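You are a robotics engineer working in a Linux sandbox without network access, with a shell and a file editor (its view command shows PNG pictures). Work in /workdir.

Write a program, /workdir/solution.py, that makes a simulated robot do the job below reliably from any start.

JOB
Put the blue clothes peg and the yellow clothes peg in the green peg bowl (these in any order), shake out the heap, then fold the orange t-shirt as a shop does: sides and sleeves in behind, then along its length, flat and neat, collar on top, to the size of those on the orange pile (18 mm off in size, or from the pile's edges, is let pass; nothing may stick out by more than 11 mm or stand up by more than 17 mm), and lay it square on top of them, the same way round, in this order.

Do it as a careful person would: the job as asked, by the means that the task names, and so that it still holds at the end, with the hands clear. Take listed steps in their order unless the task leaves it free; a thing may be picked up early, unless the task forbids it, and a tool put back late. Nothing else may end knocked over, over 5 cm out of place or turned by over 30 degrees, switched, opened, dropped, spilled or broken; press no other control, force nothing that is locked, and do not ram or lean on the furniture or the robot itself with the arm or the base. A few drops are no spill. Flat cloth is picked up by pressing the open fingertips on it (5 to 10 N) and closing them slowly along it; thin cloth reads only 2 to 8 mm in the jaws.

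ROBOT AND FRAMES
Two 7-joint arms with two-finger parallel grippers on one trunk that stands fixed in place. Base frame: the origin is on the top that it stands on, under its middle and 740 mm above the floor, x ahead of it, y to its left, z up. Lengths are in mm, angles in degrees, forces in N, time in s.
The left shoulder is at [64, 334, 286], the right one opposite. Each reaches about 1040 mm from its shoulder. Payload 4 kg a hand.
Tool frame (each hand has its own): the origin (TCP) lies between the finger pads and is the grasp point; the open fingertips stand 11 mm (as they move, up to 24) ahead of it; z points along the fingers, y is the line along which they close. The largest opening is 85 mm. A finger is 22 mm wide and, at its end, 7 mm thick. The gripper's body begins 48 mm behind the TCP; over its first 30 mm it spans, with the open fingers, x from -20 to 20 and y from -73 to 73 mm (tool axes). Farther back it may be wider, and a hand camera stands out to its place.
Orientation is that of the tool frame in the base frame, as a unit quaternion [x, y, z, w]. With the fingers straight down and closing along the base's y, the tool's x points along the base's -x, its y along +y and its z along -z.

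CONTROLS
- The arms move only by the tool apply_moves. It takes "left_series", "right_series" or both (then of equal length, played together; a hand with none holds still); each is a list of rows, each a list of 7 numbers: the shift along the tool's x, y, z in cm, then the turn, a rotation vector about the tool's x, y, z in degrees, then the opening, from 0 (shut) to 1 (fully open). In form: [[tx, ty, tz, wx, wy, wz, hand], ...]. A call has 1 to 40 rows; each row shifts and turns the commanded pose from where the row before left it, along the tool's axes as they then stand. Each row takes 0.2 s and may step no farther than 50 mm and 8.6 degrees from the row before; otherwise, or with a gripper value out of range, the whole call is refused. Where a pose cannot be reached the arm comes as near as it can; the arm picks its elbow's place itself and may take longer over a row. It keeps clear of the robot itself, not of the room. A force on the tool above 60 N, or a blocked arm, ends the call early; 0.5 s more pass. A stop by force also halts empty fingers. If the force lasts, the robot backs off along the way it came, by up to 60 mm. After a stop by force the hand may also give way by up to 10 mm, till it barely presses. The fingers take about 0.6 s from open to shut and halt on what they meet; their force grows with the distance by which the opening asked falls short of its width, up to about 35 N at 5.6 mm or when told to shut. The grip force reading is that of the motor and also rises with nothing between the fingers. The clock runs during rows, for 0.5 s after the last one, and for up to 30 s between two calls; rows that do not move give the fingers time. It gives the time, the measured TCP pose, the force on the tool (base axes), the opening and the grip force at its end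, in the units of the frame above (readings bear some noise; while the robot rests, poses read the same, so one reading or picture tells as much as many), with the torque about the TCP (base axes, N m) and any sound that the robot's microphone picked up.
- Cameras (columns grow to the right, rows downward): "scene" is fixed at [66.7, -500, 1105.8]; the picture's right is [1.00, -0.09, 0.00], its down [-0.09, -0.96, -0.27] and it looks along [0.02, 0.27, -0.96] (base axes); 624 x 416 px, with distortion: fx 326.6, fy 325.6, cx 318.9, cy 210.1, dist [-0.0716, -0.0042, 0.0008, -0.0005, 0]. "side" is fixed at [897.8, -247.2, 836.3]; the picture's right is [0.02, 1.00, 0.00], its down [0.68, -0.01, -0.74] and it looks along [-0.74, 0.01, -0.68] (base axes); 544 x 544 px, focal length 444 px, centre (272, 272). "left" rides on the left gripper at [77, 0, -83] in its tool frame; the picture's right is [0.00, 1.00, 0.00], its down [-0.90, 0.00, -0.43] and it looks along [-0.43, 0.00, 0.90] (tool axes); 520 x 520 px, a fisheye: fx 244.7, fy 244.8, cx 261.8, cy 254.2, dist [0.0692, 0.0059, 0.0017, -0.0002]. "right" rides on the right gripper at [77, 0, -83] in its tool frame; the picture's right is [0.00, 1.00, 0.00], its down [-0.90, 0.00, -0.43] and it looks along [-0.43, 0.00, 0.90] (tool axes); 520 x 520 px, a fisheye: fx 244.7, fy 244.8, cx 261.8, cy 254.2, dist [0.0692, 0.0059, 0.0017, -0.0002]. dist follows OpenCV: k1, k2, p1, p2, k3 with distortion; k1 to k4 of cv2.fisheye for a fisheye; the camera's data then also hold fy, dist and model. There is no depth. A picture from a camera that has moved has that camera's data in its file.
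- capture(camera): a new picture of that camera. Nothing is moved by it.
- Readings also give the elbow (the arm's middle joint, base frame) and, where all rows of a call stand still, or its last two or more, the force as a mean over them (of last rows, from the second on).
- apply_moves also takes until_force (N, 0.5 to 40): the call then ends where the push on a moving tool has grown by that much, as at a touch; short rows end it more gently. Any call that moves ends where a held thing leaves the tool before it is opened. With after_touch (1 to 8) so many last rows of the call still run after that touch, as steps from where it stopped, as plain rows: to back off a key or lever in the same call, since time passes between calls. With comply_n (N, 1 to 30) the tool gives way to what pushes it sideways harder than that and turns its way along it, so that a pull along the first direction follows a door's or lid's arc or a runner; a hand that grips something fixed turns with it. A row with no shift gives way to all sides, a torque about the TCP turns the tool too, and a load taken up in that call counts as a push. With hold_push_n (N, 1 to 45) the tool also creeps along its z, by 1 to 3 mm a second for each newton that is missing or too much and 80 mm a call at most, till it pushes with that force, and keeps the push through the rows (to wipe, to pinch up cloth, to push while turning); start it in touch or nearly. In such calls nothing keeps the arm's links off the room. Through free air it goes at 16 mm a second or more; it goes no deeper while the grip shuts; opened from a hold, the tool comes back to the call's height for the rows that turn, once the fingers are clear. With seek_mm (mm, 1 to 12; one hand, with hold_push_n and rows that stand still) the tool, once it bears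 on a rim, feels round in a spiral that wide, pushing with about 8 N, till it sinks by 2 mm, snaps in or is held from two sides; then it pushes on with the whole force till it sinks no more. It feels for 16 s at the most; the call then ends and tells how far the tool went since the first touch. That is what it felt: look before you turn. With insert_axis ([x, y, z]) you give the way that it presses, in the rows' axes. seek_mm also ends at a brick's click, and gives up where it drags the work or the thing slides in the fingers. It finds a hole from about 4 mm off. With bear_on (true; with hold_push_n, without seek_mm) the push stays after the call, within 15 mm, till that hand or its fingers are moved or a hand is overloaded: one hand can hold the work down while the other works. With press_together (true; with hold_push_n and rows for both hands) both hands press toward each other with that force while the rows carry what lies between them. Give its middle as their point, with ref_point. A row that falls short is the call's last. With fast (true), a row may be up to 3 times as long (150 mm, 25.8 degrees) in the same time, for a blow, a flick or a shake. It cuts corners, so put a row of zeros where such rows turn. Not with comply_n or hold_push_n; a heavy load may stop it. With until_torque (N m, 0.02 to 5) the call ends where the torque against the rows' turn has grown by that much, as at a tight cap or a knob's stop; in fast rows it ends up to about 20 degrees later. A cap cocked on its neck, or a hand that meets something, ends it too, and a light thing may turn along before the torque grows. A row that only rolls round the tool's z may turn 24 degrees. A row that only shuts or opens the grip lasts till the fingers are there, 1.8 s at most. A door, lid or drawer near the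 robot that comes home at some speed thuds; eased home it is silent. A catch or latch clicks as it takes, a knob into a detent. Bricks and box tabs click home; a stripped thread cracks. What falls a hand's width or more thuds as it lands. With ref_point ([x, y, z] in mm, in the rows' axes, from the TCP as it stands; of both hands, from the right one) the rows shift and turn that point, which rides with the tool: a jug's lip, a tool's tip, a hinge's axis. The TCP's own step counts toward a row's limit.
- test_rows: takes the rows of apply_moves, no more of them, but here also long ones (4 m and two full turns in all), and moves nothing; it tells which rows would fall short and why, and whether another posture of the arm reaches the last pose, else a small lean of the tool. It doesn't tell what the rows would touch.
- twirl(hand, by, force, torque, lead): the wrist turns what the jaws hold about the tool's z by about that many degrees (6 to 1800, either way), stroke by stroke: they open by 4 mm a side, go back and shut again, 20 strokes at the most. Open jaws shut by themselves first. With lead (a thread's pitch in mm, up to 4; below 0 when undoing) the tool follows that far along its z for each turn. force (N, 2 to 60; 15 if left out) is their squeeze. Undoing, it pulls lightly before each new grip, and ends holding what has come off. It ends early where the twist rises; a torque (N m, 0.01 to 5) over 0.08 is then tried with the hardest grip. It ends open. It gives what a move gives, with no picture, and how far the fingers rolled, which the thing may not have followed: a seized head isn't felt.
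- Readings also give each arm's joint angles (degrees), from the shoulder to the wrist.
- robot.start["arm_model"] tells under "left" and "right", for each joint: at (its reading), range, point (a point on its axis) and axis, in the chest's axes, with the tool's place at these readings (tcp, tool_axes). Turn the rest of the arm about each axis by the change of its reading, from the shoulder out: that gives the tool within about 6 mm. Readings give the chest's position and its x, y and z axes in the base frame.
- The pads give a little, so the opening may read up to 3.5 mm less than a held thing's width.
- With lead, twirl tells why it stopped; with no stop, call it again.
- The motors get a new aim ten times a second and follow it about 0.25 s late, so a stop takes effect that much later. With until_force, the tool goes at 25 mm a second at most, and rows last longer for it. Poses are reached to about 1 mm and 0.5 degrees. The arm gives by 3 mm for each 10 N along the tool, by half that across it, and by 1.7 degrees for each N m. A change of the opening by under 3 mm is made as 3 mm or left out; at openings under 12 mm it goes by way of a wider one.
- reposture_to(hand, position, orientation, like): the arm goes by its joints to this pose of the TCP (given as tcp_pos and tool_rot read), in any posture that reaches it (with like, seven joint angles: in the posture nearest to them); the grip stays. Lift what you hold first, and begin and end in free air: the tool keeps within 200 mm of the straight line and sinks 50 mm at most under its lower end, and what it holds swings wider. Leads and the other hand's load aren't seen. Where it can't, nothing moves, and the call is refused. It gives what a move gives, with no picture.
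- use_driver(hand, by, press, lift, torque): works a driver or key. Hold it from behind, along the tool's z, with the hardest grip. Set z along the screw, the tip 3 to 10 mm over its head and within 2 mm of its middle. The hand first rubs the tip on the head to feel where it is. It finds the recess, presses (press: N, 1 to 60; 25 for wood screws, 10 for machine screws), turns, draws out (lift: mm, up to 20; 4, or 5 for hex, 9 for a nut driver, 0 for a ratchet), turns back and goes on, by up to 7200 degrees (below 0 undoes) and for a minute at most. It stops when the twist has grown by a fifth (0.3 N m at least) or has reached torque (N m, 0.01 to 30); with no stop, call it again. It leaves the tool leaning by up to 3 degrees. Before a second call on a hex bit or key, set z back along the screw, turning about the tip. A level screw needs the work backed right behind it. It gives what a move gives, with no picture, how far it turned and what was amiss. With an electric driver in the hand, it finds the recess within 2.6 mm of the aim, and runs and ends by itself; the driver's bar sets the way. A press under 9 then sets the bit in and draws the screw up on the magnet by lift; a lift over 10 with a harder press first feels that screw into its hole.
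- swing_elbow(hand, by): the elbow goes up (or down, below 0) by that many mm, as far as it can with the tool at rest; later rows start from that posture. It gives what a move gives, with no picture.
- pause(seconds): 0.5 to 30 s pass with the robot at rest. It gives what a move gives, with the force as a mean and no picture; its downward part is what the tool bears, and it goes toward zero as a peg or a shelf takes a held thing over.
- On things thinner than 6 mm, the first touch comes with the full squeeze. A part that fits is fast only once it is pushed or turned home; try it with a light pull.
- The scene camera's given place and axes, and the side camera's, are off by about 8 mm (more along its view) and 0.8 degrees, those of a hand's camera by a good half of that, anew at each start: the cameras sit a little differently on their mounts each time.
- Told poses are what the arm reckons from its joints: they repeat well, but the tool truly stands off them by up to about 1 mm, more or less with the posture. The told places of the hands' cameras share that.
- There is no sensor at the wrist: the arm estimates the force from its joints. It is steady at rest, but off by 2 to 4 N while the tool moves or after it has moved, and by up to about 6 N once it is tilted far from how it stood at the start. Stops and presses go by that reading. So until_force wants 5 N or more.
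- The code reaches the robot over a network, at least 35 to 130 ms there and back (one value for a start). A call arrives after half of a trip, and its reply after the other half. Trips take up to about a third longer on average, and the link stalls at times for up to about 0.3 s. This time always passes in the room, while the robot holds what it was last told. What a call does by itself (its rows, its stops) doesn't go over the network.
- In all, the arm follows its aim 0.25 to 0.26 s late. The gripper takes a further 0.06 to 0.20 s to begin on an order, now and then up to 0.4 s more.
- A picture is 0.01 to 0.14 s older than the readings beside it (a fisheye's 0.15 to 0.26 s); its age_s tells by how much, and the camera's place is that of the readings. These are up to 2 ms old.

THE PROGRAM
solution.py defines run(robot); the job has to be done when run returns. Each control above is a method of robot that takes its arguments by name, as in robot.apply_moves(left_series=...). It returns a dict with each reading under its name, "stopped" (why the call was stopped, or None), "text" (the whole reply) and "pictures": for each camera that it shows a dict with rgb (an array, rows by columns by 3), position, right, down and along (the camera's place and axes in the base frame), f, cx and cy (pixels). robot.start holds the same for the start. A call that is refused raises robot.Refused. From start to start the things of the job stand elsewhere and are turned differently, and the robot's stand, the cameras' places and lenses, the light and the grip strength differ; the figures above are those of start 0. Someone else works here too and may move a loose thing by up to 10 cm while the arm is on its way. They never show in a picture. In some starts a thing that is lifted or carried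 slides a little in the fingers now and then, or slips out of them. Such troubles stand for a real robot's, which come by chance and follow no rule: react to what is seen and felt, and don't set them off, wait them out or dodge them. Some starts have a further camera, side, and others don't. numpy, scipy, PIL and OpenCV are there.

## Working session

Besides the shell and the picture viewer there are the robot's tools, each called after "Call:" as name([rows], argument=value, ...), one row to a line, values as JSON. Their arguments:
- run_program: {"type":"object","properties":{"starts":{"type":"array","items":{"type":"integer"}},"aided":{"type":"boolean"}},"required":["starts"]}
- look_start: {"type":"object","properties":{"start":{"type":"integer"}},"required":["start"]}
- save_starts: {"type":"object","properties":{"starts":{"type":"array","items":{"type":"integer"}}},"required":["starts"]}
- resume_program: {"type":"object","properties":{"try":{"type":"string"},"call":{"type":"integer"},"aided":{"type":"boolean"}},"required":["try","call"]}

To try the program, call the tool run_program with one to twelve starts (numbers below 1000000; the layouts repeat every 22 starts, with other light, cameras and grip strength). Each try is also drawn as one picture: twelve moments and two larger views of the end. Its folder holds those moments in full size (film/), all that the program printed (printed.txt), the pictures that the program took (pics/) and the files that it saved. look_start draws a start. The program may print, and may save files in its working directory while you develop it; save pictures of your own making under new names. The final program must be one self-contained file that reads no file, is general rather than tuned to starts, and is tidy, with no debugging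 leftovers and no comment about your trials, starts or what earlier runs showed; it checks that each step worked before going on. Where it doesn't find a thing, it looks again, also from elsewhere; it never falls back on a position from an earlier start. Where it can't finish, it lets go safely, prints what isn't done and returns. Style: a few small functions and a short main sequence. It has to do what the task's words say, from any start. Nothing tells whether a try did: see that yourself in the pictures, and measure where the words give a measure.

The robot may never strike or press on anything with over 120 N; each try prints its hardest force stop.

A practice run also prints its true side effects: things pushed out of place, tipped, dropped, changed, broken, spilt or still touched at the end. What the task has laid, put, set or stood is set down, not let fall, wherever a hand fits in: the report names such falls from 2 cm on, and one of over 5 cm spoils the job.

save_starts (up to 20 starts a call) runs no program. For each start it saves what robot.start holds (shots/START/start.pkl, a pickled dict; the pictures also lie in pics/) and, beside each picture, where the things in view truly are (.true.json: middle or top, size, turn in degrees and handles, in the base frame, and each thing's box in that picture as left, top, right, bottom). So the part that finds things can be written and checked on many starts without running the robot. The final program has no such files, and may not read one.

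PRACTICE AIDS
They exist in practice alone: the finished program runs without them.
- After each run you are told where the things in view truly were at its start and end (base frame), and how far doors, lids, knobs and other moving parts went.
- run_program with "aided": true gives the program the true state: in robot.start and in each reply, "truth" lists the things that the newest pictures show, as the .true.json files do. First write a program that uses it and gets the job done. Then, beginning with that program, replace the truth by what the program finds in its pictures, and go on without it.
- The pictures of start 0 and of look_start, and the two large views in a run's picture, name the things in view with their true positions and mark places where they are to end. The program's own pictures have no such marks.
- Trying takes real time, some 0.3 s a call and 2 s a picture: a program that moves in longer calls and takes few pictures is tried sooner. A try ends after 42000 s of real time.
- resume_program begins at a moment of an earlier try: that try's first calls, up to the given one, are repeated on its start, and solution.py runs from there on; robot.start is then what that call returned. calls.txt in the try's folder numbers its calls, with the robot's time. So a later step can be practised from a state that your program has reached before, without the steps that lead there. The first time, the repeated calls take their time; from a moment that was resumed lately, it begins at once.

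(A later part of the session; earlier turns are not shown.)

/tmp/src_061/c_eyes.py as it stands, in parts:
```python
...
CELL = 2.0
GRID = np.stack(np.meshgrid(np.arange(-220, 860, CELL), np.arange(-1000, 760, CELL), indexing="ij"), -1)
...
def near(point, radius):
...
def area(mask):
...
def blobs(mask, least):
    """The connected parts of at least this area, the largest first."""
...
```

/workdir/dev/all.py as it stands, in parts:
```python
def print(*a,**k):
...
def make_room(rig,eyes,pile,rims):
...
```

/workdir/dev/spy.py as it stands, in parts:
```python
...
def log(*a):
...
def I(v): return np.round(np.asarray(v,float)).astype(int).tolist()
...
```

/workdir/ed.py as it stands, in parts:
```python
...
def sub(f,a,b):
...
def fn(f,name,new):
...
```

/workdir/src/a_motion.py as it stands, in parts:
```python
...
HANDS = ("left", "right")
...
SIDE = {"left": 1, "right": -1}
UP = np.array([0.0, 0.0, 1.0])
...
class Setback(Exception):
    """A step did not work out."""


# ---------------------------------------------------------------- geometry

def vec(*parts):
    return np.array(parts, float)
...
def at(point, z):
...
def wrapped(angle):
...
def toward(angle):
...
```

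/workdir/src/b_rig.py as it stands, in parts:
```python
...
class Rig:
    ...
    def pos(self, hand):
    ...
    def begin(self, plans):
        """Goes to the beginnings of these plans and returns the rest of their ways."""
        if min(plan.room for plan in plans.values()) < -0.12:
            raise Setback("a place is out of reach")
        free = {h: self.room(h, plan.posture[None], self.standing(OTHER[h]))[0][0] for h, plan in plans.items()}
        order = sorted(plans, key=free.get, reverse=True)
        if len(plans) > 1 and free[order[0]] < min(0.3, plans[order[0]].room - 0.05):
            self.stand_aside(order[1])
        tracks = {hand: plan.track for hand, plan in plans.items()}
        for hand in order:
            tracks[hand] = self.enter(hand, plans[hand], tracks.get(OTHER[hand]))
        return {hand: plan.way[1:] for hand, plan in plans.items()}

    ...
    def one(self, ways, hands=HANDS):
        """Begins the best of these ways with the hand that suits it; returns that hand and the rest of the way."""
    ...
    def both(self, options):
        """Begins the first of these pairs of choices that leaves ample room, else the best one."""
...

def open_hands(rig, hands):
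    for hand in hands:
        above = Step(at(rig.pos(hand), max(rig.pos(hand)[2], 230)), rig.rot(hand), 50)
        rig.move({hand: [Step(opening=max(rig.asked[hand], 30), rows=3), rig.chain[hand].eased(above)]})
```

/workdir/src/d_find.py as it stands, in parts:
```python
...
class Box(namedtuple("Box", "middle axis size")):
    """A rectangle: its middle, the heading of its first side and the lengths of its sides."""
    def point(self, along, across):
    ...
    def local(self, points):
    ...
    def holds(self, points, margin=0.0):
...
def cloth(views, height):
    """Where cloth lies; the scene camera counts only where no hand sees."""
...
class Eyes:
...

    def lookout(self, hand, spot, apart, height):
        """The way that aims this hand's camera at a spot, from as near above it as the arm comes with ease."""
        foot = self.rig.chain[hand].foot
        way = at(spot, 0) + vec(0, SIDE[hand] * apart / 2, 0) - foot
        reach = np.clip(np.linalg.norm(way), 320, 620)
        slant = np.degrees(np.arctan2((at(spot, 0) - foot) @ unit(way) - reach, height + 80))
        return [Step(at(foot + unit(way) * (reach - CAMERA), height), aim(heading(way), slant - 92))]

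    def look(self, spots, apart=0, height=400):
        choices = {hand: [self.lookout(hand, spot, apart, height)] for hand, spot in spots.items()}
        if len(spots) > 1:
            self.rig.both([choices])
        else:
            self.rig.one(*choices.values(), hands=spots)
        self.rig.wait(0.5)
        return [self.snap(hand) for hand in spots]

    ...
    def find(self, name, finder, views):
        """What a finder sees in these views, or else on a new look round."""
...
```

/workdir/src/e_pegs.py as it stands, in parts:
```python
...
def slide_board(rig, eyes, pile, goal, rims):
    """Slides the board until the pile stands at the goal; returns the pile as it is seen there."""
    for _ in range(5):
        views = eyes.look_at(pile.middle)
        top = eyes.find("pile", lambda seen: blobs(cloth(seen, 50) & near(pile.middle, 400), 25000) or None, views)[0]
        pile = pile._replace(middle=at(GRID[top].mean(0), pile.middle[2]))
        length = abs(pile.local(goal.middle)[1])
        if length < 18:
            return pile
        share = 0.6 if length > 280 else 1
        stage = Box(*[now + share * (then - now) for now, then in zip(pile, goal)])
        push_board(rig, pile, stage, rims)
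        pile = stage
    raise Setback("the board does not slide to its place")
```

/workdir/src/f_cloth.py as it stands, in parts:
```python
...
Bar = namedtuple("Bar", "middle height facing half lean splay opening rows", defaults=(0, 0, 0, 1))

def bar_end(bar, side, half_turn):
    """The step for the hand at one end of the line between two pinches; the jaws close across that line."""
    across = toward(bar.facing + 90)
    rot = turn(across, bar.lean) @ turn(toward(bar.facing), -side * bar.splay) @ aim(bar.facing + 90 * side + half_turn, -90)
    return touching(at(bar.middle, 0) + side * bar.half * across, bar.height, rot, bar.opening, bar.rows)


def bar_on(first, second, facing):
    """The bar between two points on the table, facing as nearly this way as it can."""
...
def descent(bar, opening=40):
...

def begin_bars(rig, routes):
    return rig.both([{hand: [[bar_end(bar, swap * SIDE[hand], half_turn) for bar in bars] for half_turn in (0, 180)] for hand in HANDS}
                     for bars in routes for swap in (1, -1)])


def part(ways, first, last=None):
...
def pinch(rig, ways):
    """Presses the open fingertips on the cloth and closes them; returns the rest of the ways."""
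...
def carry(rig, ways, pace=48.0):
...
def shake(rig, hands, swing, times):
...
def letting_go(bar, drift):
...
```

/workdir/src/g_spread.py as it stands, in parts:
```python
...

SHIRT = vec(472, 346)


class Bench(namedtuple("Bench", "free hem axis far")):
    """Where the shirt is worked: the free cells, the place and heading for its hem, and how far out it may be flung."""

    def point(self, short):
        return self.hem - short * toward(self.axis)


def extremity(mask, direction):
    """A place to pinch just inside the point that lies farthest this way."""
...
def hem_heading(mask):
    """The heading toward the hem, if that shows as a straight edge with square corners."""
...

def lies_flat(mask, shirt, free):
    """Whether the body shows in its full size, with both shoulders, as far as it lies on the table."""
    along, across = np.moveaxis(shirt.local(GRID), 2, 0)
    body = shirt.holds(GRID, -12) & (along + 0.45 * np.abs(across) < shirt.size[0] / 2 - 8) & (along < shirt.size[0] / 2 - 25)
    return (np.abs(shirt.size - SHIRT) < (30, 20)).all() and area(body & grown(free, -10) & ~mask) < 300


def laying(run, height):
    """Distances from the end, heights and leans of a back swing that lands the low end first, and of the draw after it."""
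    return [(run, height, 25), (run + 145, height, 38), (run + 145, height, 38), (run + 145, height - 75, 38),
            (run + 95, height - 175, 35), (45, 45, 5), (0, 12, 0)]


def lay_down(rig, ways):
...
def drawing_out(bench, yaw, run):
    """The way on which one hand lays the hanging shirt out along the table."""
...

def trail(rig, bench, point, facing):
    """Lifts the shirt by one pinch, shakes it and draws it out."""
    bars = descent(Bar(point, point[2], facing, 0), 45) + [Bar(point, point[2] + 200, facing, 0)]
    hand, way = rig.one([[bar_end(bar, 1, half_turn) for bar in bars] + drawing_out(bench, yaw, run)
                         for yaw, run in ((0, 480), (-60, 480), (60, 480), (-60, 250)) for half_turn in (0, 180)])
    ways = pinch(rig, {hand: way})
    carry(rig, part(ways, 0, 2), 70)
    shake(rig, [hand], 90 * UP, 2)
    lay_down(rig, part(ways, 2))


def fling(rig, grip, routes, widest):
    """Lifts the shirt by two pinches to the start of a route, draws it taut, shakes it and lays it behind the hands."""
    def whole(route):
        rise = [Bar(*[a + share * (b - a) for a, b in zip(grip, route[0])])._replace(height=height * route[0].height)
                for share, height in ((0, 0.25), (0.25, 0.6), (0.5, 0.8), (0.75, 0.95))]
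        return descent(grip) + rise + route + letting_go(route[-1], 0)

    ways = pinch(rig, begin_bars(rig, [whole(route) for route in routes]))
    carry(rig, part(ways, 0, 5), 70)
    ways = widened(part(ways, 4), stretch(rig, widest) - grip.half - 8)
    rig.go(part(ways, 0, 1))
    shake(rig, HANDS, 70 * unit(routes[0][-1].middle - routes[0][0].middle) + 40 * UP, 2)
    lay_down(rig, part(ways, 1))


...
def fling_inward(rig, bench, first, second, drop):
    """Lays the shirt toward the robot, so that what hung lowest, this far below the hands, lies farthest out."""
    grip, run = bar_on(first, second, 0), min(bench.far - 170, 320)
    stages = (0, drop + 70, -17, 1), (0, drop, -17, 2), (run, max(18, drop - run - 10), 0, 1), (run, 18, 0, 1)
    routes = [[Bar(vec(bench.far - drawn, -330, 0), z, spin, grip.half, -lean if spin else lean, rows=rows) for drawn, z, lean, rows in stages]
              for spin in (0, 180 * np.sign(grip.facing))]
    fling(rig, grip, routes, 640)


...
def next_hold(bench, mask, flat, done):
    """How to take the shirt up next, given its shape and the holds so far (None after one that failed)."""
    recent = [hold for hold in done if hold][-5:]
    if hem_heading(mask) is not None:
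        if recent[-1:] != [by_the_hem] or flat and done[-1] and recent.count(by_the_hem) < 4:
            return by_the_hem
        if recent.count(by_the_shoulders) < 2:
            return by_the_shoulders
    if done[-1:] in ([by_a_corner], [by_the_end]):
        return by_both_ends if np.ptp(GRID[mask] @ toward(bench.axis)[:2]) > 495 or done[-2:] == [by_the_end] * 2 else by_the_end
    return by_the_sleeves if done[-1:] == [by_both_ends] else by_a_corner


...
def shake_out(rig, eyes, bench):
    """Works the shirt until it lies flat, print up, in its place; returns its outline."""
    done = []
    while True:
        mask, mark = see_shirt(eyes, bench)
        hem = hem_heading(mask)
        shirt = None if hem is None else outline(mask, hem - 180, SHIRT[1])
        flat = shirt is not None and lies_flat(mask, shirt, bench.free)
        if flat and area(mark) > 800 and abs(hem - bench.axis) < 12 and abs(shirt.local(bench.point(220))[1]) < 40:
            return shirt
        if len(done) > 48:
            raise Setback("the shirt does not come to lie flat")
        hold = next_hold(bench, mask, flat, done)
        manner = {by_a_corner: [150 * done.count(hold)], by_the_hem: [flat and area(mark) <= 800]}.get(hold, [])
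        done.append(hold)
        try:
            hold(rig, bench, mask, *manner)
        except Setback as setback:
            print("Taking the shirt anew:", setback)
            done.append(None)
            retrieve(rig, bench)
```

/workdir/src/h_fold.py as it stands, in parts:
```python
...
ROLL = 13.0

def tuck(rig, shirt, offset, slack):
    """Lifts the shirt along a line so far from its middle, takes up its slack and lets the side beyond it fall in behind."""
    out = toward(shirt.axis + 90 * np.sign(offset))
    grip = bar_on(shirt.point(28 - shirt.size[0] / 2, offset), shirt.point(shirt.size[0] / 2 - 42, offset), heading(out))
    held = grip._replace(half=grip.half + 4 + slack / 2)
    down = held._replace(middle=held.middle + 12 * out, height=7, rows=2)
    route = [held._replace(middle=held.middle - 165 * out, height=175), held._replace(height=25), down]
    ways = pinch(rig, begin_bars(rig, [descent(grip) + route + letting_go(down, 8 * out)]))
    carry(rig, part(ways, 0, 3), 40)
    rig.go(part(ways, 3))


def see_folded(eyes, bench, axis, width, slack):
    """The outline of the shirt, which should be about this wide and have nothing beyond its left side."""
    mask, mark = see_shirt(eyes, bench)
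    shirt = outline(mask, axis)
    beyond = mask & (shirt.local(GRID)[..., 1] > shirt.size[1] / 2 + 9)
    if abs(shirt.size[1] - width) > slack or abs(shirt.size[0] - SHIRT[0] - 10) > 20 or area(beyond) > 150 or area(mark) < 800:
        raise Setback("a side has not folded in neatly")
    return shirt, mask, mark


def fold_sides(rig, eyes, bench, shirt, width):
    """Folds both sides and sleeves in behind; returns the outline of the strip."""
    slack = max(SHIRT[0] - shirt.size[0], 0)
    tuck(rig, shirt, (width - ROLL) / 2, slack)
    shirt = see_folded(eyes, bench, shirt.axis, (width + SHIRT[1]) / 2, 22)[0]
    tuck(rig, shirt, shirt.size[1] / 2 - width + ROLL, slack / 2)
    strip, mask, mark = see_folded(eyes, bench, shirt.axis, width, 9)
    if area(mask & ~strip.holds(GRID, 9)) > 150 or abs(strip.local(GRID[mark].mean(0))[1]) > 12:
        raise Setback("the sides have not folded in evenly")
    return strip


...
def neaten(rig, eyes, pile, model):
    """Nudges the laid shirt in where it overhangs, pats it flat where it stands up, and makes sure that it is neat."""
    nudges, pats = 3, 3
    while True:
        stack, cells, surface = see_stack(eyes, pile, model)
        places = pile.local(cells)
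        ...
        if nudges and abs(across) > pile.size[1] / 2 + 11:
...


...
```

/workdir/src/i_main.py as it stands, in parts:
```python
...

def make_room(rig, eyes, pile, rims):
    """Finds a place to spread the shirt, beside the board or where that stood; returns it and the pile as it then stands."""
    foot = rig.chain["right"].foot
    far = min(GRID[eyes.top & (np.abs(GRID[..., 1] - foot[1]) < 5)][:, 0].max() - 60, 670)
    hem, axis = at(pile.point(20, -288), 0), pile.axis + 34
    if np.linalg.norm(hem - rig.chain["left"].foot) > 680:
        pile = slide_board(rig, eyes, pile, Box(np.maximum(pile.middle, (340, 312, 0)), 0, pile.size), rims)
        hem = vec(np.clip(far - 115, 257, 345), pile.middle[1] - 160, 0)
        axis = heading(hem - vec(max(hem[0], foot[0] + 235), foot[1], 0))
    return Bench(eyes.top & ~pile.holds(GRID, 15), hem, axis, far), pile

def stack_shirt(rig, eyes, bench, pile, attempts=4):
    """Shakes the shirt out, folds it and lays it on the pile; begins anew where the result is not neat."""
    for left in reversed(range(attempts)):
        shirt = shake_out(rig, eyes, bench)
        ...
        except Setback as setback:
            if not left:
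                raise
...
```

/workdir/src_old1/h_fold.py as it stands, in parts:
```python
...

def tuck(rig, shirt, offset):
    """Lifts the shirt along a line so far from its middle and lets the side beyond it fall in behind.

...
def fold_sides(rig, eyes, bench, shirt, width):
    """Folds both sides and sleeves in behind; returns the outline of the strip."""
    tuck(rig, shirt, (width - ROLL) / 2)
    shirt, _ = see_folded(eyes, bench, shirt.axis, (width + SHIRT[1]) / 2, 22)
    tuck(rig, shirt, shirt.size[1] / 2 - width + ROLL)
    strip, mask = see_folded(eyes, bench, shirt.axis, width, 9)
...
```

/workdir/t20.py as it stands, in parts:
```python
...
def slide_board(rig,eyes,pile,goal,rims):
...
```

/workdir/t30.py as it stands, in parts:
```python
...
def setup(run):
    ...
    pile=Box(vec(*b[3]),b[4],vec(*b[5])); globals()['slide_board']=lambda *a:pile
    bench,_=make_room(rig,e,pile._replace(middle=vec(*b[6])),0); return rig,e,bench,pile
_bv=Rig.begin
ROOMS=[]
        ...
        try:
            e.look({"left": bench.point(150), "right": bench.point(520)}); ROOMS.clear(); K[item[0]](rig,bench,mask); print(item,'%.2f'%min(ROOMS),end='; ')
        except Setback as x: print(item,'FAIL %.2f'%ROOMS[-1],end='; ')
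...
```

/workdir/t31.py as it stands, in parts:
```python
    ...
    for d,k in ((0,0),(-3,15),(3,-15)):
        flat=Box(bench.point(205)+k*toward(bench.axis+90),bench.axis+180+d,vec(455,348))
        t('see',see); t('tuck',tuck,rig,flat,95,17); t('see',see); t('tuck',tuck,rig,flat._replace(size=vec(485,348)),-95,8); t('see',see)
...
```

View /tmp/a.png

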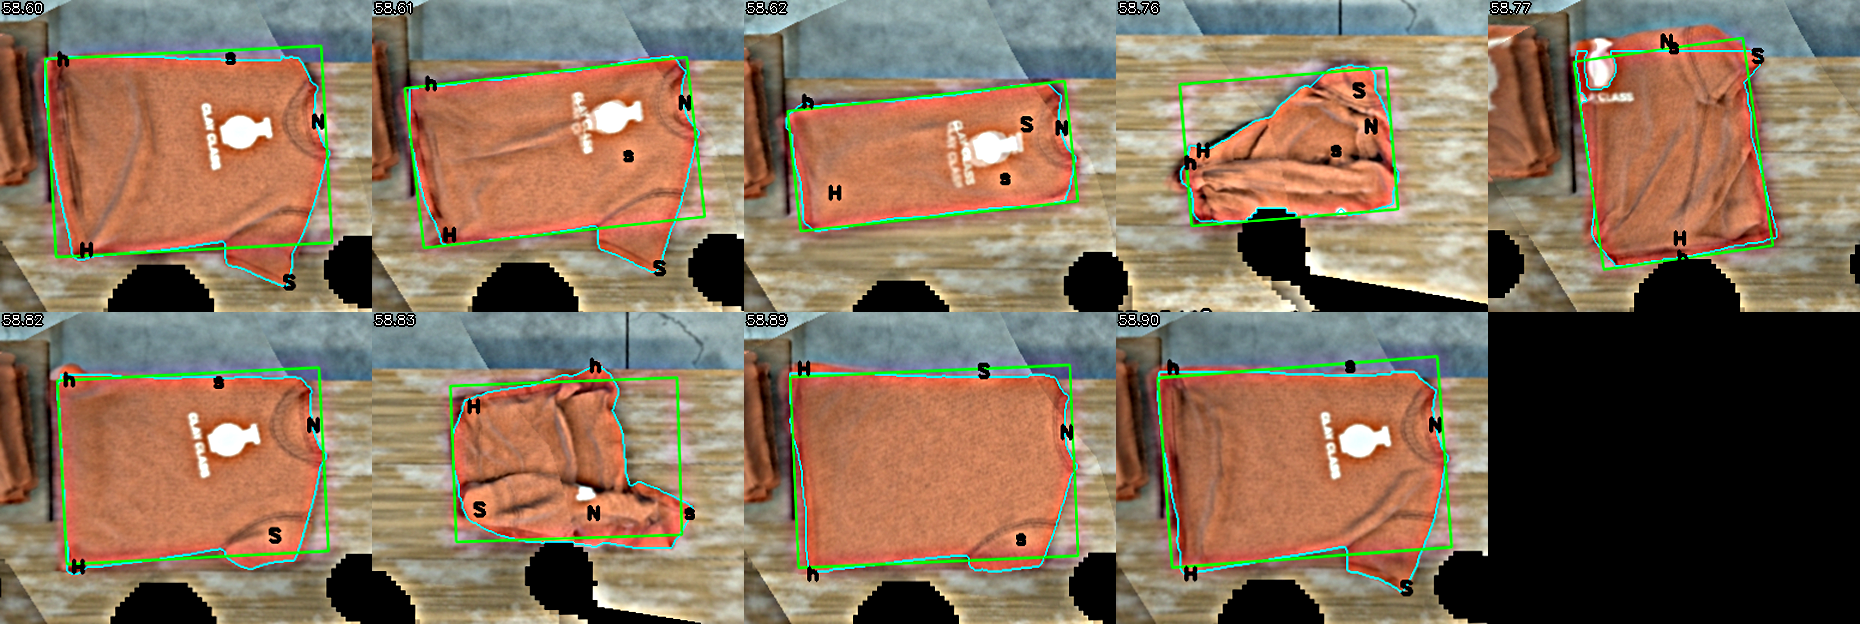

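```bash
cd /workdir && for n in 558 582 914 1915; do grep -E "^($((n-4))|$((n-3))|$((n-2))|$((n-1))|$n|$((n+1))) " runs/079_start58/log.txt | sed 's/stopped.*; the.\{0,3\}//' | cut -c1-200; echo; done; for n in 278 301; do grep -E "^($((n-2))|$((n-1))|$n|$((n+1))) " runs/079_start33/log.txt | cut -c1-200; echo; done; grep -E "^(55[5-8]|5(79|8[0-2])|191[2-5]) " runs/079_start58/calls.txt;  grep -E "^(27[5-8]|29[89]|30[01]) " runs/079_start33/calls.txt
```

```text
554 [1053|6190] apply   L[324,-166,27] o4.0 F[0,-1,3] q[55,52,-13,81,13,48,22] R[306,-479,26] o3.6 F[0,-3,3] q[-39,32,-10,136,22,13,-84]
555 [1057|6245] apply   L[116,-102,535] o3.6 F[0,1,0] q[69,2,-13,68,-1,85,-86] R[423,-84,537] o3.6 F[1,-2,1] q[11,16,-60,58,41,105,-57]
556 [1058|6262] apply  L[102,-103,534] o3.6 F[2,1,-1] q[70,2,-15,68,1,85,-89] R[438,-82,537] o3.6 F[-1,-1,0] q[13,18,-59,55,43,106,-55]
557 [1060|6280] apply   L[110,-100,537] o3.6 F[1,1,0] q[69,2,-14,68,-1,86,-87] R[432,-83,536] o3.6 F[1,-1,0] q[12,17,-59,57,42,105,-56]
558 [1063|6316] apply   L[110,-101,538] o3.6 F[-1,-2,0] q[66,2,-17,67,-1,86,-88] R[432,-83,537] o3.6 F[1,-2,1] q[12,17,-59,57,42,105,-56]
559 [1065|6344] apply   L[119,-192,360] o3.6 F[0,0,0] q[66,7,-19,100,2,38,-89] R[446,-166,360] o3.6 F[1,1,-1] q[13,32,-53,74,46,110,-56]

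578 [1110|6472] apply   L[401,178,35] o2.3 F[0,1,1] q[19,36,-7,120,10,25,141] R[92,146,27] o3.6 F[3,-2,3] q[74,46,-19,99,22,39,-99]
579 [1117|6572] apply   L[121,-100,536] o2.0 F[-2,1,0] q[-37,-22,-73,67,-40,97,-56] R[422,-83,536] o3.6 F[0,0,0] q[25,12,-34,58,31,101,129]
580 [1118|6592] apply  L[108,-100,537] o2.0 F[2,0,0] q[-34,-23,-71,67,-40,97,-57] R[435,-82,536] o3.6 F[-2,-1,-1] q[25,13,-34,56,32,101,130]
581 [1120|6607] apply   L[116,-100,537] o2.0 F[-1,0,0] q[-36,-23,-73,67,-40,98,-56] R[427,-83,538] o3.6 F[2,-2,1] q[25,12,-34,58,32,101,130]
582 [1123|6636] apply   L[116,-101,536] o2.0 F[0,0,-1] q[-36,-21,-74,67,-38,96,-58] R[427,-83,537] o3.6 F[0,-1,1] q[25,12,-35,58,32,101,130]
583 [1125|6659] swing   L[116,-101,537] o2.0 F[-1,-1,1] q[-36,-8,-99,66,-17,88,-73]

910 [1763|9533] apply   L[402,178,34] o2.0 F[1,0,1] q[19,36,-7,120,10,25,142] R[93,152,27] o3.6 F[3,-3,10] q[68,48,-28,98,32,42,-108]
911 [1770|9591] apply   L[122,-99,539] o2.0 F[-2,0,-1] q[-38,-22,-74,66,-40,98,-56] R[422,-83,533] o3.3 F[0,-2,0] q[9,19,-68,58,46,107,120]
912 [1772|9602] apply  L[112,-100,540] o2.0 F[0,-1,-1] q[-36,-22,-73,66,-40,98,-57] R[433,-82,533] o3.3 F[-1,0,1] q[9,20,-67,57,46,107,121]
913 [1772|9607] apply   L[118,-100,537] o2.0 F[-1,0,1] q[-37,-22,-73,66,-40,98,-56] R[424,-83,537] o3.3 F[1,-2,1] q[9,19,-68,57,46,108,121]
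914 [1776|9630] apply   L[118,-100,536] o2.0 F[-1,2,1] q[-36,-21,-75,67,-38,96,-58] R[424,-83,538] o3.3 F[-2,-1,1] q[9,19,-67,57,45,108,122]
915 [1778|9642] swing   L[118,-100,536] o2.0 F[-1,1,1] q[-36,-8,-100,67,-16,88,-73]

1911 [3688|18361] apply   L[403,180,36] o2.3 F[0,0,7] q[18,35,-7,120,10,25,142] R[92,151,26] o3.6 F[4,-3,4] q[74,46,-19,98,22,39,-99]
1912 [3695|18418] apply   L[122,-101,535] o2.3 F[-2,-1,0] q[-37,-21,-76,67,-37,96,-58] R[423,-83,536] o3.6 F[1,0,-2] q[25,12,-36,58,32,102,129]
1913 [3696|18432] apply  L[105,-101,536] o2.3 F[1,0,1] q[-34,-22,-74,67,-37,96,-59] R[442,-81,536] o3.6 F[0,-1,-3] q[25,14,-36,55,33,102,130]
1914 [3697|18438] apply   L[110,-100,537] o2.3 F[0,0,2] q[-35,-21,-75,66,-37,96,-59] R[432,-83,536] o3.6 F[-2,-1,2] q[24,13,-36,57,32,101,130]
1915 [3700|18461] apply   L[111,-101,536] o2.3 F[0,0,1] q[-34,-20,-77,67,-35,95,-60] R[432,-83,537] o3.6 F[1,-2,1] q[24,13,-36,57,32,101,130]
1916 [3703|18478] swing   L[111,-101,537] o2.3 F[2,0,1] q[-50,-4,-122,67,-9,86,-79]

276 [501|2462] apply  stopped in row 6 (left hand): the force on the tool changed by as much as was asked; the c L[158,-94,533] o3.3 F[4,-2,0] q[67,2,-5,68,-6,86,-74] R[506,-101,536] o3.3 F[-2,-1,1] q
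277 [503|2475] apply   L[165,-90,538] o3.3 F[2,0,0] q[66,2,-4,67,-9,88,-70] R[499,-98,537] o3.3 F[0,-1,0] q[21,20,-35,47,35,103,-46]
278 [506|2502] apply   L[166,-90,538] o3.3 F[1,0,-2] q[63,2,-7,67,-9,88,-71] R[498,-98,538] o3.3 F[-1,-1,1] q[21,20,-35,47,35,103,-46]
279 [508|2521] apply   L[166,-181,360] o3.3 F[1,0,0] q[65,7,-8,100,-13,40,-65] R[505,-184,360] o3.3 F[-2,0,1] q[21,31,-29,67,41,103,-48]

299 [551|2700] apply  stopped in row 5 (left hand): the force on the tool changed by as much as was asked; the c L[161,-90,535] o3.7 F[3,0,0] q[50,2,-23,67,-6,86,-73] R[504,-100,536] o3.0 F[-2,-2,2] q
300 [552|2707] apply   L[167,-91,538] o3.7 F[0,-2,-1] q[49,3,-22,66,-7,87,-72] R[497,-100,538] o3.0 F[-1,-1,2] q[14,23,-52,47,43,106,129]
301 [555|2728] apply   L[167,-90,537] o3.7 F[2,0,-1] q[47,3,-24,67,-7,87,-72] R[497,-100,537] o3.0 F[-2,-2,1] q[14,23,-52,47,43,106,129]
302 [558|2748] apply   L[169,-184,360] o3.3 F[1,0,-2] q[48,9,-28,99,-8,40,-70] R[502,-184,362] o3.0 F[-2,-1,1] q[14,34,-44,67,48,108,127]

555 1056.6 s apply_moves
556 1058.3 s apply_moves
557 1060.0 s apply_moves
558 1062.9 s apply_moves
579 1116.9 s apply_moves
580 1118.5 s apply_moves
581 1120.1 s apply_moves
582 1123.2 s apply_moves
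1912 3694.6 s apply_moves
1913 3696.5 s apply_moves
1914 3697.3 s apply_moves
1915 3700.5 s apply_moves
275 499.3 s apply_moves
276 501.1 s apply_moves
277 502.6 s apply_moves
278 505.9 s apply_moves
298 549.8 s apply_moves
299 551.4 s apply_moves
300 552.3 s apply_moves
301 555.0 s apply_moves
```

```bash
cd /workdir && cat > t33.py <<'E'
import sys; A=sys.argv[1:]; sys.argv=sys.argv[:1]
exec(open('/workdir/t30.py').read())
def shape(P):
    m=np.zeros(GRID.shape[:2],np.uint8); cv2.fillPoly(m,[np.array([[(p[1]-GRID[0,0,1])/CELL,(p[0]-GRID[0,0,0])/CELL] for p in P]).astype(np.int32)],1); return m>0
def flatmask(hem,axis,L=472):
    b=Box(hem,axis+180,None); half=[(0,173),(280,173),(300,225),(390,225),(425,170),(472,60),(460,0)]
    if L<400: half=[(0,173),(L-80,173),(L-90,230),(L,280),(L,0)]
    return shape([b.point(*p) for p in half]+[b.point(p[0],-p[1]) for p in half[::-1]])
def t(name,f,*a):
    try: see(); ROOMS.clear(); f(*a); print(name,'%.2f'%min(ROOMS,default=9),end='')
    except Setback as x: print(name,'X%.1f'%ROOMS[-1],end='')
    if name[0] in 'HT': print('i' if (rig.pos('left')-rig.pos('right'))@toward(bench.axis+90)>0 else 'o',end='')
    print(end='; ',flush=True)
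see=lambda:e.look({"left": bench.point(150), "right": bench.point(520)})
if __name__=='__main__' and A:
  rig,e,b0,pile=setup('079_start59')
  for a in A:
    along,ax,far=map(float,a.split(','))
    bench=b0._replace(hem=at(pile.point(along,-140-165*np.cos(np.radians(ax))),0),axis=pile.axis+ax,far=far); print('==',a,I(bench.hem),end=' ')
    F=flatmask(bench.point(-20),bench.axis); S=flatmask(vec(far,-330,0),0,330)
    t('H0',by_the_hem,rig,bench,S); t('T0',by_the_hem,rig,bench,S,True); t('H',by_the_hem,rig,bench,F); t('T',by_the_hem,rig,bench,F,True); t('U',by_the_shoulders,rig,bench,F)
    strip=shape([Box(bench.point(10),bench.axis+180,None).point(*p) for p in ((0,0),(300,70),(500,0),(300,-70))])
    t('E',by_the_end,rig,bench,strip); t('D',by_both_ends,rig,bench,strip)
    flat=Box(bench.point(216),bench.axis+180,vec(472,348))
    t('t1',tuck,rig,flat,95,0); t('t2',tuck,rig,flat,-95,0); t('L',lay_on_pile,rig,flat._replace(size=vec(490,203)),pile); print()
E
(./py t33.py 20,34,670 80,26,670 140,26,670 80,18,670 > /tmp/o1 & ./py t33.py 140,18,670 140,10,670 170,0,670 20,18,670 > /tmp/o2; wait; cat /tmp/o1 /tmp/o2)
```

```text
== 20,34,670 [526, -78, 0] H0 0.34o; T0 0.34o; H 0.34o; T 0.34o; U X-1.9; E 0.70; D 0.44; t1 1.00; t2 1.00; L 0.14; 
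== 80,26,670 [576, -43, 0] H0 X-0.2i; T0 X-0.4i; H 0.57o; T 0.31o; U X-0.2; E 1.00; D 0.68; t1 0.90; t2 0.96; L 0.14; 
== 140,26,670 [618, 1, 0] H0 -0.03i; T0 X-0.8i; H 0.01i; T -0.03i; U 0.18; E 1.00; D 0.43; t1 0.28; t2 1.00; L 0.14; 
== 80,18,670 [582, -49, 0] H0 0.47i; T0 X-0.9i; H 0.39i; T X-0.3i; U 0.21; (swing)E 0.13; D 0.41; t1 X-1.4; t2 0.26; L 0.14; 
== 140,18,670 [624, -5, 0] H0 0.75i; T0 X-1.6i; H 0.74i; T X-0.8i; U 0.55; E 1.00; D 0.75; t1 X-5.1; t2 0.54; L 0.14; 
== 140,10,670 [628, -9, 0] H0 1.00i; T0 X-1.6i; H 1.00i; T X-0.8i; U 0.80; E 0.91; D 0.81; t1 X-6.5; t2 0.26; L 0.14; 
== 170,0,670 [650, 11, 0] H0 0.97i; T0 X-1.7i; H 1.00i; T X-1.6i; U 0.80; E 0.76; D 0.44; t1 X-3.6; t2 0.44; L 0.14; 
== 20,18,670 [541, -92, 0] H0 X-0.2i; T0 X-1.0i; H -0.10i; T X-0.3i; U X-0.4; E 0.39; D 0.66; t1 0.85; t2 0.28; L 0.14; 
```

```bash
cd /workdir && cat > t34.py <<'E'
import sys; B=sys.argv[1:]; sys.argv=sys.argv[:1]
exec(open('/workdir/t33.py').read())
TW=[0]
def by_the_hem(rig, bench, mask, turn_over=False):
    hem = bench.axis + wrapped(hem_heading(mask) - bench.axis)
    along = GRID @ toward(hem)[:2]
    grip = bar_on(*[extremity(mask & (along > along[mask].max() - 110), hem + side) for side in (40, -40)], hem)
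    routes = [[Bar(bench.point(short), z, bench.axis + spin + TW[0]*(short>100), grip.half, -lean if spin else lean) for short, z, lean in laying(250, 515)]
              for spin in ((180, -180) if turn_over else (0, 180, -180))]
    fling(rig, grip, routes, 420)
rig,e,b0,pile=setup('079_start58')
for a in B:
    x,ax,TW[0]=map(float,a.split(','))
    bench=b0._replace(hem=vec(x,151,0),axis=ax); print('==',a,end=' ')
    F=flatmask(bench.point(-20),bench.axis)&bench.free; S=flatmask(vec(350,-330,0),0,240)
    t('H0',by_the_hem,rig,bench,S); t('H',by_the_hem,rig,bench,F); t('T',by_the_hem,rig,bench,F,True); t('U',by_the_shoulders,rig,bench,F)
    flat=Box(bench.point(216),bench.axis+180,vec(472,348))
    t('t1',tuck,rig,flat,95,0); t('t2',tuck,rig,flat,-95,0); t('L',lay_on_pile,rig,flat._replace(size=vec(490,203)),pile); print()
E
(./py t34.py 257,94.5,0 257,92,0 257,90,0 257,90,-5 257,92,-6 265,90,-4 257,88,-5 > /tmp/o1 & P=1 ./py t33.py 140,18,670 > /tmp/o2; wait; cat /tmp/o1; grep -A3 "D 0" /tmp/o2)
```

```text
== 257,94.5,0 H0 0.44i; H 0.38i; T 0.38i; U X-0.7; t1 1.00; t2 0.08; L 0.14; 
== 257,92,0 H0 0.38i; H 0.51i; T 0.51i; U X-0.5; t1 1.00; t2 0.09; L 0.14; 
== 257,90,0 H0 0.35i; (swing)H 0.49i; (swing)T 0.49i; U X-0.2; t1 0.89; t2 0.11; L 0.14; 
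== 257,90,-5 H0 0.39i; H 0.53i; T 0.53i; U X-0.2; t1 0.89; t2 0.11; L 0.14; 
== 257,92,-6 H0 0.42i; H 0.27i; T 0.27i; U X-0.5; t1 1.00; t2 0.09; L 0.14; 
== 265,90,-4 H0 0.52i; H 0.66i; T 0.66i; U X-0.2; t1 1.00; t2 0.15; L 0.14; 
== 257,88,-5 H0 0.38i; H 0.51i; T 0.51i; U 0.06; t1 0.85; t2 0.11; L 0.14; 
D 0.75;    left room -5.13 at leg 8.00 miss 103 alone -0.10 q[20, 83, 84, 2, -99, 91, -97] p[734, -57, 78] z[-4, -25, -97]
   left room -20.01 at leg 1.12 miss 400 alone 0.31 q[44, 87, -101, 5, -108, -78, -111] p[536, -405, 82] z[-16, -48, -86]
t1 X-5.1;    right room -1.32 at leg 9.00 miss 0 alone 2.29 q[44, 42, 9, 63, -6, 75, 29] p[511, 44, 208] z[0, 0, -100]
   right room 0.54 at leg 9.00 miss 0 alone 0.54 q[7, 3, 6, 124, 0, 53, -116] p[334, -325, 208] z[0, 0, -100]
```

```bash
cd /workdir && cat > t35.py <<'E'
import re,glob,sys
for r in sorted(sum([glob.glob(f'runs/{p}*/log.txt') for p in sys.argv[1:]],[])):
    L=open(r).read().split('\n')
    for i,l in enumerate(L):
        if l=='STEP lay_on_pile':
            s=[m for m in L[:i] if m.startswith('SHIRT')][-1]; blk=L[i+1:]; blk=blk[:next(j for j,m in enumerate(blk) if m.startswith('METRIC'))+1]
            o=[re.findall(r' o(\S+)',m) for m in blk if ' L[' in m and ' R[' in m]; o=['/'.join(x) for x in o if float(x[0])<15]
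            print(r[5:16],s[11:].replace('print','').replace(', ',','),o[0],o[-1],blk[-1][8:].replace(', ',','))
E
python3 t35.py 078 079
```

```text
078_start25 [340,-54,0] ax-91.5 [487,206]  4800.0 [90,1] 5.6/6.0 5.2/4.0 fold [[112,-104],[114,100]] w 204 loose [[-121,-96],[-113,96]] w 192 hem [[-115,-41],[-105,55]] neck [-112,-5] top 95.0
078_start26 [338,-67,0] ax-88.3 [488,200]  5164.0 [83,-7] 6.0/9.6 5.5/4.0 fold [[104,-103],[117,95]] w 198 loose [[-122,-77],[-119,101]] w 178 hem [[-112,-35],[-120,50]] neck [-118,5] top 99.0
078_start26 [332,-65,0] ax-93.1 [493,208]  5116.0 [85,-2] 6.5/6.0 6.0/4.3 fold [[110,-101],[107,102]] w 203 loose [[-118,-100],[-114,100]] w 200 hem [[-121,-46],[-113,61]] neck [-116,-5] top 89.0
078_start28 [334,-51,0] ax-89.5 [482,205]  5448.0 [93,-5] 6.3/6.3 5.6/5.3 fold [[112,-109],[118,95]] w 204 loose [[-82,-122],[-90,110]] w 231 hem [[-92,-96],[-108,54]] neck [-101,5] top 91.0
078_start31 [338,-59,0] ax-92.6 [493,201]  5052.0 [91,0] 10.6/9.9 5.9/5.0 fold [[106,-98],[117,94]] w 192 loose [[-123,-95],[-95,117]] w 212 hem [[-123,-44],[-110,28]] neck [-116,6] top 90.0
079_start27 [335,-56,0] ax-92.8 [493,206]  5228.0 [86,4] 6.7/6.7 6.4/4.5 fold [[112,-99],[115,97]] w 196 loose [[-119,-107],[-94,117]] w 224 hem [[-124,-54],[-109,22]] neck [-114,7] top 89.0
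079_start32 [335,-63,0] ax-91.0 [493,206]  5076.0 [86,-5] 6.3/6.0 6.0/4.8 fold [[110,-104],[121,100]] w 204 loose [[-112,-111],[-96,105]] w 217 hem [[-117,-63],[-110,37]] neck [-113,13] top 91.0
079_start33 [337,-53,0] ax-91.1 [485,203]  4736.0 [92,-6] 6.7/6.7 5.9/4.4 fold [[110,-98],[121,89]] w 187 loose [[-117,-87],[-94,120]] w 207 hem [[-119,-43],[-105,36]] neck [-111,15] top 92.0
079_start34 [354,-51,0] ax-90.8 [488,202]  4696.0 [99,-7] 6.4/5.6 6.4/5.2 fold [[112,-98],[114,101]] w 199 loose [[-121,-66],[-98,104]] w 170 hem [[-111,-50],[-99,44]] neck [-107,6] top 99.0
079_start35 [337,-57,0] ax-91.4 [495,202]  5236.0 [88,-4] 7.2/7.2 6.5/5.1 fold [[116,-97],[117,96]] w 193 loose [[-110,-114],[-100,106]] w 220 hem [[-119,-71],[-113,31]] neck [-115,12] top 98.0
079_start38 [338,-61,0] ax-93.4 [490,202]  5644.0 [86,-5] 6.1/7.2 4.9/6.1 fold [[117,-86],[113,97]] w 183 loose [[-119,-95],[-90,123]] w 218 hem [[-123,-55],[-110,43]] neck [-108,9] top 87.0
079_start39 [349,-61,0] ax-90.9 [496,206]  5244.0 [88,2] 7.9/7.6 6.8/6.8 fold [[110,-102],[121,104]] w 206 loose [[-118,-90],[-87,124]] w 213 hem [[-113,-34],[-110,42]] neck [-110,14] top 84.0
079_start41 [350,-55,0] ax-90.0 [486,204]  4708.0 [88,-1] 6.4/6.4 5.2/5.2 fold [[113,-102],[111,102]] w 204 loose [[-109,-101],[-100,105]] w 206 hem [[-111,-47],[-99,29]] neck [-110,-5] top 91.0
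079_start41 [368,-57,0] ax-88.4 [493,212]  4596.0 [87,-7] 3.6/6.0 6.4/4.4 fold [[112,-108],[118,101]] w 209 loose [[-111,-101],[-89,120]] w 221 hem [[-107,-52],[-114,36]] neck [-113,12] top 88.0
079_start43 [339,-60,0] ax-90.7 [493,203]  4448.0 [94,-3] 7.9/7.6 6.1/6.5 fold [[108,-102],[120,98]] w 200 loose [[-127,-78],[-110,111]] w 189 hem [[-130,-62],[-119,66]] neck [-104,0] top 92.0
079_start44 [325,-53,0] ax-92.5 [483,204]  4992.0 [93,-2] 8.4/7.7 4.3/7.2 fold [[117,-107],[110,89]] w 196 loose [[-120,-98],[-99,105]] w 202 hem [[-121,-53],[-121,61]] neck [-104,-12] top 90.0
079_start44 [322,-65,0] ax-92.5 [492,208]  5168.0 [86,2] 5.3/7.7 4.1/6.5 fold [[109,-109],[116,102]] w 211 loose [[-122,-104],[-115,87]] w 191 hem [[-122,-64],[-112,44]] neck [-103,-18] top 96.0
079_start58 [279,-56,0] ax-79.2 [482,210]  5320.0 [103,-10] 6.9/7.6 5.9/4.0 fold [[117,-89],[108,104]] w 193 loose [[-95,-138],[-115,102]] w 240 hem [[-95,-138],[-108,35]] neck [-115,29] top 91.0
079_start58 [275,-54,0] ax-83.9 [464,201]  5408.0 [85,1] 5.9/6.9 4.0/5.6 fold [[120,-95],[109,98]] w 192 loose [[-109,-121],[-110,93]] w 214 hem [[-109,-121],[-84,44]] neck [-109,-40] top 96.0
```

```bash
cd /workdir && cp -r src src_old2 && cat ed.py && cat > /tmp/e.py <<'E'
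import sys; sys.path.insert(0,'/workdir')
from ed import *
sub('a_motion','''    """A step did not work out."""
''','''    """A step did not work out."""


class OutOfReach(Setback):
    """The arms cannot take a planned way; they have not begun it."""
''')
sub('b_rig','raise Setback("a place is out of reach")','raise OutOfReach("a place is out of reach")')
sub('b_rig','''def open_hands(''','''def first_in_reach(begin, variants):
    """Begins the first of these variants that the arms can reach."""
    for variant in variants[:-1]:
        with suppress(OutOfReach):
            return begin(variant)
    return begin(variants[-1])


def open_hands(''')
fn('f_cloth','begin_bars','''def begin_bars(rig, routes, twists=(0,)):
    """Begins one of these routes with both hands; where they must, the jaws stand askew by one of the twists."""
    def begin(twist):
        yaws = sorted({twist, -twist, 180 + twist, 180 - twist})
        return rig.both([{hand: [[bar_end(bar, swap * SIDE[hand], yaw) for bar in bars] for yaw in yaws] for hand in HANDS}
                         for bars in routes for swap in (1, -1)])

    return first_in_reach(begin, twists)
''')
sub('f_cloth','def bar_end(bar, side, half_turn):','def bar_end(bar, side, yaw):')
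sub('f_cloth','90 * side + half_turn, -90)','90 * side + yaw, -90)')
sub('f_cloth','sorted({twist, -twist, 180 + twist, 180 - twist})','dict.fromkeys([0, 180, twist, 180 + twist, -twist, 180 - twist])')
sub('g_spread','''"free hem axis far")):
    """Where the shirt is worked: the free cells, the place and heading for its hem, and how far out it may be flung."""''',
'''"free hem axis close far")):
    """Where the shirt is worked: the free cells, the place and heading for its hem, and the range of x for flings."""''')
fn('g_spread','trail','''def trail(rig, bench, point, facing):
    """Lifts the shirt by one pinch, shakes it and draws it out."""
    def begin(run):
        return rig.one([[bar_end(bar, 1, half_turn) for bar in bars] + drawing_out(bench, yaw, run)
                        for yaw in (0, -60, 60) for half_turn in (0, 180)])

    bars = descent(Bar(point, point[2], facing, 0), 45) + [Bar(point, point[2] + 200, facing, 0)]
    hand, way = first_in_reach(begin, (480, 370, 250))
    ways = pinch(rig, {hand: way})
    carry(rig, part(ways, 0, 2), 70)
    shake(rig, [hand], 90 * UP, 2)
    lay_down(rig, part(ways, 2))
''')
sub('g_spread','begin_bars(rig, [whole(route) for route in routes]))','begin_bars(rig, [whole(route) for route in routes], (0, 50)))')
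sub('g_spread','min(bench.far - 170, 320)','min(bench.far - bench.close, 320)')
sub('g_spread','''    return (np.abs(shirt.size - SHIRT) < (30, 20)).all() and''','''    return (np.abs(shirt.size - SHIRT) < (leeway, 20)).all() and''')
sub('g_spread','def lies_flat(mask, shirt, free):','def lies_flat(mask, shirt, free, leeway):')
sub('g_spread','SHIRT = vec(472, 346)','SHIRT = vec(482, 346)\nPATIENCE = 4200.0')
sub('g_spread','if recent.count(by_the_shoulders) < 2:','if not flat and recent.count(by_the_shoulders) < 2:')
sub('g_spread','''def laying(''','''def in_place(shirt, bench):
    """Whether the shirt lies along the bench, with the lines of its folds on the table."""
    middle = shirt._replace(size=vec(400, 246)).holds(GRID)
    return abs(wrapped(shirt.axis + 180 - bench.axis)) < 12 and abs(shirt.local(bench.point(220))[1]) < 40 and bench.free[middle].all()


def laying(''')
sub('g_spread','''lies_flat(mask, shirt, bench.free)
        if flat and area(mark) > 800 and abs(hem - bench.axis) < 12 and abs(shirt.local(bench.point(220))[1]) < 40:
            return shirt
        if len(done) > 48:''','''lies_flat(mask, shirt, bench.free, 19 + done.count(by_the_hem))
        if flat and area(mark) > 800 and in_place(shirt, bench):
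            return shirt
        if rig.state["clock"] > PATIENCE:''')
sub('h_fold','''def tuck(rig, shirt, offset, slack):
    """Lifts the shirt along a line so far from its middle, takes up its slack and lets''','''def tuck(rig, shirt, offset):
    """Lifts the shirt along a line so far from its middle, and lets''')
sub('h_fold','grip.half + 4 + slack / 2','grip.half + 4')
sub('h_fold','letting_go(down, 8 * out)]))','letting_go(down, 8 * out)], (0, 20, 35)))')
sub('h_fold','SHIRT[0] - 10) > 20','SHIRT[0]) > 20')
sub('h_fold','''    slack = max(SHIRT[0] - shirt.size[0], 0)
    tuck(rig, shirt, (width - ROLL) / 2, slack)''','''    tuck(rig, shirt, (width - ROLL) / 2)''')
sub('h_fold','width + ROLL, slack / 2)','width + ROLL)')
fn('i_main','make_room','''def make_room(rig, eyes, pile, rims):
    """Finds a place to spread the shirt, beside the board or where that stood; returns it and the pile as it then stands."""
    far = min(GRID[eyes.top & (np.abs(GRID[..., 1] - rig.chain["right"].foot[1]) < 5)][:, 0].max() - 60, 670)
    hem, axis, close = at(pile.point(135, -296), 0), pile.axis + 18, 420
    if np.linalg.norm(hem - rig.chain["left"].foot) > 700:
        pile = slide_board(rig, eyes, pile, Box(np.maximum(pile.middle, (340, 312, 0)), 0, pile.size), rims)
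        hem, axis, close = vec(np.clip(far - 115, 259, 345), pile.middle[1] - 160, 0), 90, 170
    return Bench(eyes.top & ~pile.holds(GRID, 15), hem, axis, close, far), pile
''')
sub('i_main','pile, attempts=4):','pile):')
sub('i_main','for left in reversed(range(attempts)):','while True:')
sub('i_main','if not left:','if rig.state["clock"] > 0.7 * PATIENCE:')
sub('e_pegs','''        top = eyes.find("pile", lambda seen: blobs(cloth(seen, 50) & near(pile.middle, 400), 25000) or None, views)[0]
        pile = pile._replace(middle=at(GRID[top].mean(0), pile.middle[2]))
''','''        tops = eyes.find("pile", lambda seen: blobs(cloth(seen, 50) & near(pile.middle, 400), 25000) or None, views)
        top = min(tops, key=lambda part: abs(area(part) - pile.size.prod()) / 200 + np.linalg.norm(pile.local(GRID[part].mean(0))))
        pile = pile._replace(middle=at(GRID[top].mean(0), pile.middle[2]))
''')
sub('e_pegs','abs(area(part) - pile.size.prod()) / 200 + np.linalg.norm(pile.local(GRID[part].mean(0)))','np.linalg.norm(pile.local(GRID[part].mean(0)))')
sub('d_find','''    def lookout(self, hand, spot, apart, height):''','''    def lookout(self, hand, spot, apart, height, least):''')
sub('d_find','np.clip(np.linalg.norm(way), 320, 620)','np.clip(np.linalg.norm(way), least, 620)')
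sub('d_find','{hand: [self.lookout(hand, spot, apart, height)] for','{hand: [self.lookout(hand, spot, apart, height, least) for least in (320, 500)] for')
E
python3 /tmp/e.py; sed -i 's/,95,0)/,95)/; s/,-95,0)/,-95)/' t33.py t34.py; sed -i 's/,95,17)/,95)/; s/,-95,8)/,-95)/; s/vec(455,348)/vec(475,348)/; s/bench.point(205)/bench.point(216)/' t31.py; (./py t33.py 135,18,670 135,22,670 135,14,670 > /tmp/o1 & ./py t31.py 079_start59 079_start58 > /tmp/o2; wait; cat /tmp/o1 /tmp/o2)
```

```text
import re
def sub(f,a,b):
    s=open('/workdir/src/'+f).read(); assert s.count(a)==1,(f,a,s.count(a)); open('/workdir/src/'+f,'w').write(s.replace(a,b))
def fn(f,name,new):
    s=open('/workdir/src/'+f).read(); m=re.search(r'^def '+name+r'\(.*?(?=\n\n\n|\Z)',s,re.S|re.M); assert m,name
    open('/workdir/src/'+f,'w').write(s[:m.start()]+new.strip('\n')+('\n' if m.end()==len(s) else '')+s[m.end():])
== 135,18,670 [620, -9, 0] H0 0.58i; T0 X-1.6i; H 0.68i; T X-0.7i; U 0.50; E 1.00; D 0.74; == 079_start59
round 0.96/241; aside 9.00/0; see 1.00/267; round 0.96/243; see 1.00/259; Traceback (most recent call last):
  File "/tmp/e.py", line 3, in <module>
    sub('a_motion','''    """A step did not work out."""
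    ~~~^^^^^^^^^^^^^^^^^^^^^^^^^^^^^^^^^^^^^^^^^^^^^^^^^
    ''','''    """A step did not work out."""
    ^^^^^^^^^^^^^^^^^^^^^^^^^^^^^^^^^^^^^^^^^
    ...<3 lines>...
        """The arms cannot take a planned way; they have not begun it."""
        ^^^^^^^^^^^^^^^^^^^^^^^^^^^^^^^^^^^^^^^^^^^^^^^^^^^^^^^^^^^^^^^^^
    ''')
    ^^^^
  File "/workdir/ed.py", line 3, in sub
    s=open('/workdir/src/'+f).read(); assert s.count(a)==1,(f,a,s.count(a)); open('/workdir/src/'+f,'w').write(s.replace(a,b))
      ~~~~^^^^^^^^^^^^^^^^^^^
FileNotFoundError: [Errno 2] No such file or directory: '/workdir/src/a_motion'
Traceback (most recent call last):
  File "/workdir/t31.py", line 19, in <module>
    t('see',see); t('tuck',tuck,rig,flat,95); t('see',see); t('tuck',tuck,rig,flat._replace(size=vec(485,348)),-95); t('see',see)
                  ~^^^^^^^^^^^^^^^^^^^^^^^^^
  File "/workdir/t31.py", line 11, in t
    try: f(*a); print(name,'%.2f/%d'%(min(ROOMS,default=9),min(EL[1:],default=0)),end='; ')
         ~^^^^
TypeError: tuck() missing 1 required positional argument: 'slack'
Traceback (most recent call last):
  File "/workdir/t33.py", line 25, in <module>
    t('t1',tuck,rig,flat,95); t('t2',tuck,rig,flat,-95); t('L',lay_on_pile,rig,flat._replace(size=vec(490,203)),pile); print()
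    ~^^^^^^^^^^^^^^^^^^^^^^^
  File "/workdir/t33.py", line 10, in t
    try: see(); ROOMS.clear(); f(*a); print(name,'%.2f'%min(ROOMS,default=9),end='')
                               ~^^^^
TypeError: tuck() missing 1 required positional argument: 'slack'
```

```bash
cd /workdir && sed -i "s#'/workdir/src/'+f#'/workdir/src/'+f.removesuffix('.py')+'.py'#g" ed.py && python3 /tmp/e.py; sed -i "s/'%.2f'%min(ROOMS,default=9)/'%.2f'%ROOMS[-1]+'*'*(len(ROOMS)-1)/" t33.py; sed -i "s/(min(ROOMS,default=9),/((ROOMS or [9])[-1],/" t31.py; sed -i "s/'%.2f'%min(ROOMS)/'%.2f'%ROOMS[-1]+'*'*(len(ROOMS)-1)/" t30.py; (./py t33.py 135,18,670 135,22,670 135,14,670 > /tmp/o1 & ./py t31.py 079_start59 079_start58 > /tmp/o2; wait; cat /tmp/o1 /tmp/o2)
```

```text
== 135,18,670 [620, -9, 0] H0 0.58i; T0 X-1.7i; H 0.68i; T X-1.7i; U 0.63; E 0.79; D 1.00; t1 1.00*; t2 0.51; L 0.14; 
== 135,22,670 [618, -6, 0] H0 0.44i; T0 X-1.7i; H 0.47i; T X-1.6i; U 0.59; E 1.00; D 0.98; t1 1.00*; t2 1.00; L 0.14; 
== 135,14,670 [623, -11, 0] H0 0.99i; T0 X-1.5i; H 1.00i; T X-1.8i; U 0.82; E 0.49; D 1.00; t1 1.00*; t2 0.44; L 0.14; 
== 079_start59
round 0.96/202; aside 9.00/198; see 0.98/202; round 0.96/198; see 0.98/595; tuck 1.00/318; see 0.97/201; tuck 0.50/130; see 0.97/226; pile 1.00/244; lay 0.14/366; pile 1.00/244; 
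see 0.97/628; tuck 1.00/317; see 0.97/209; tuck 0.35/110; see 0.97/200; pile 1.00/245; lay 0.14/337; pile 1.00/244; 
see 0.97/595; tuck 1.00/341; see 0.97/207; tuck 1.00/225; see 0.97/248; pile 1.00/244; lay 0.14/323; pile 1.00/244; 
== 079_start58
round 0.96/220; aside 9.00/0; see 1.00/287; round 0.96/219; see 1.00/291; tuck 0.91/358; see 1.00/250; tuck -0.01/257; see 1.00/249; pile 1.00/247; lay 0.14/353; pile 1.00/240; 
see 1.00/248; tuck 0.59/332; see 1.00/249; tuck -0.10/263; see 1.00/249; pile 1.00/247; lay 0.14/346; pile 1.00/247; 
see 1.00/248; tuck 1.00/354; see 1.00/249; tuck 0.01/256; see 1.00/249; pile 1.00/247; lay 0.14/360; pile 1.00/242; 
```

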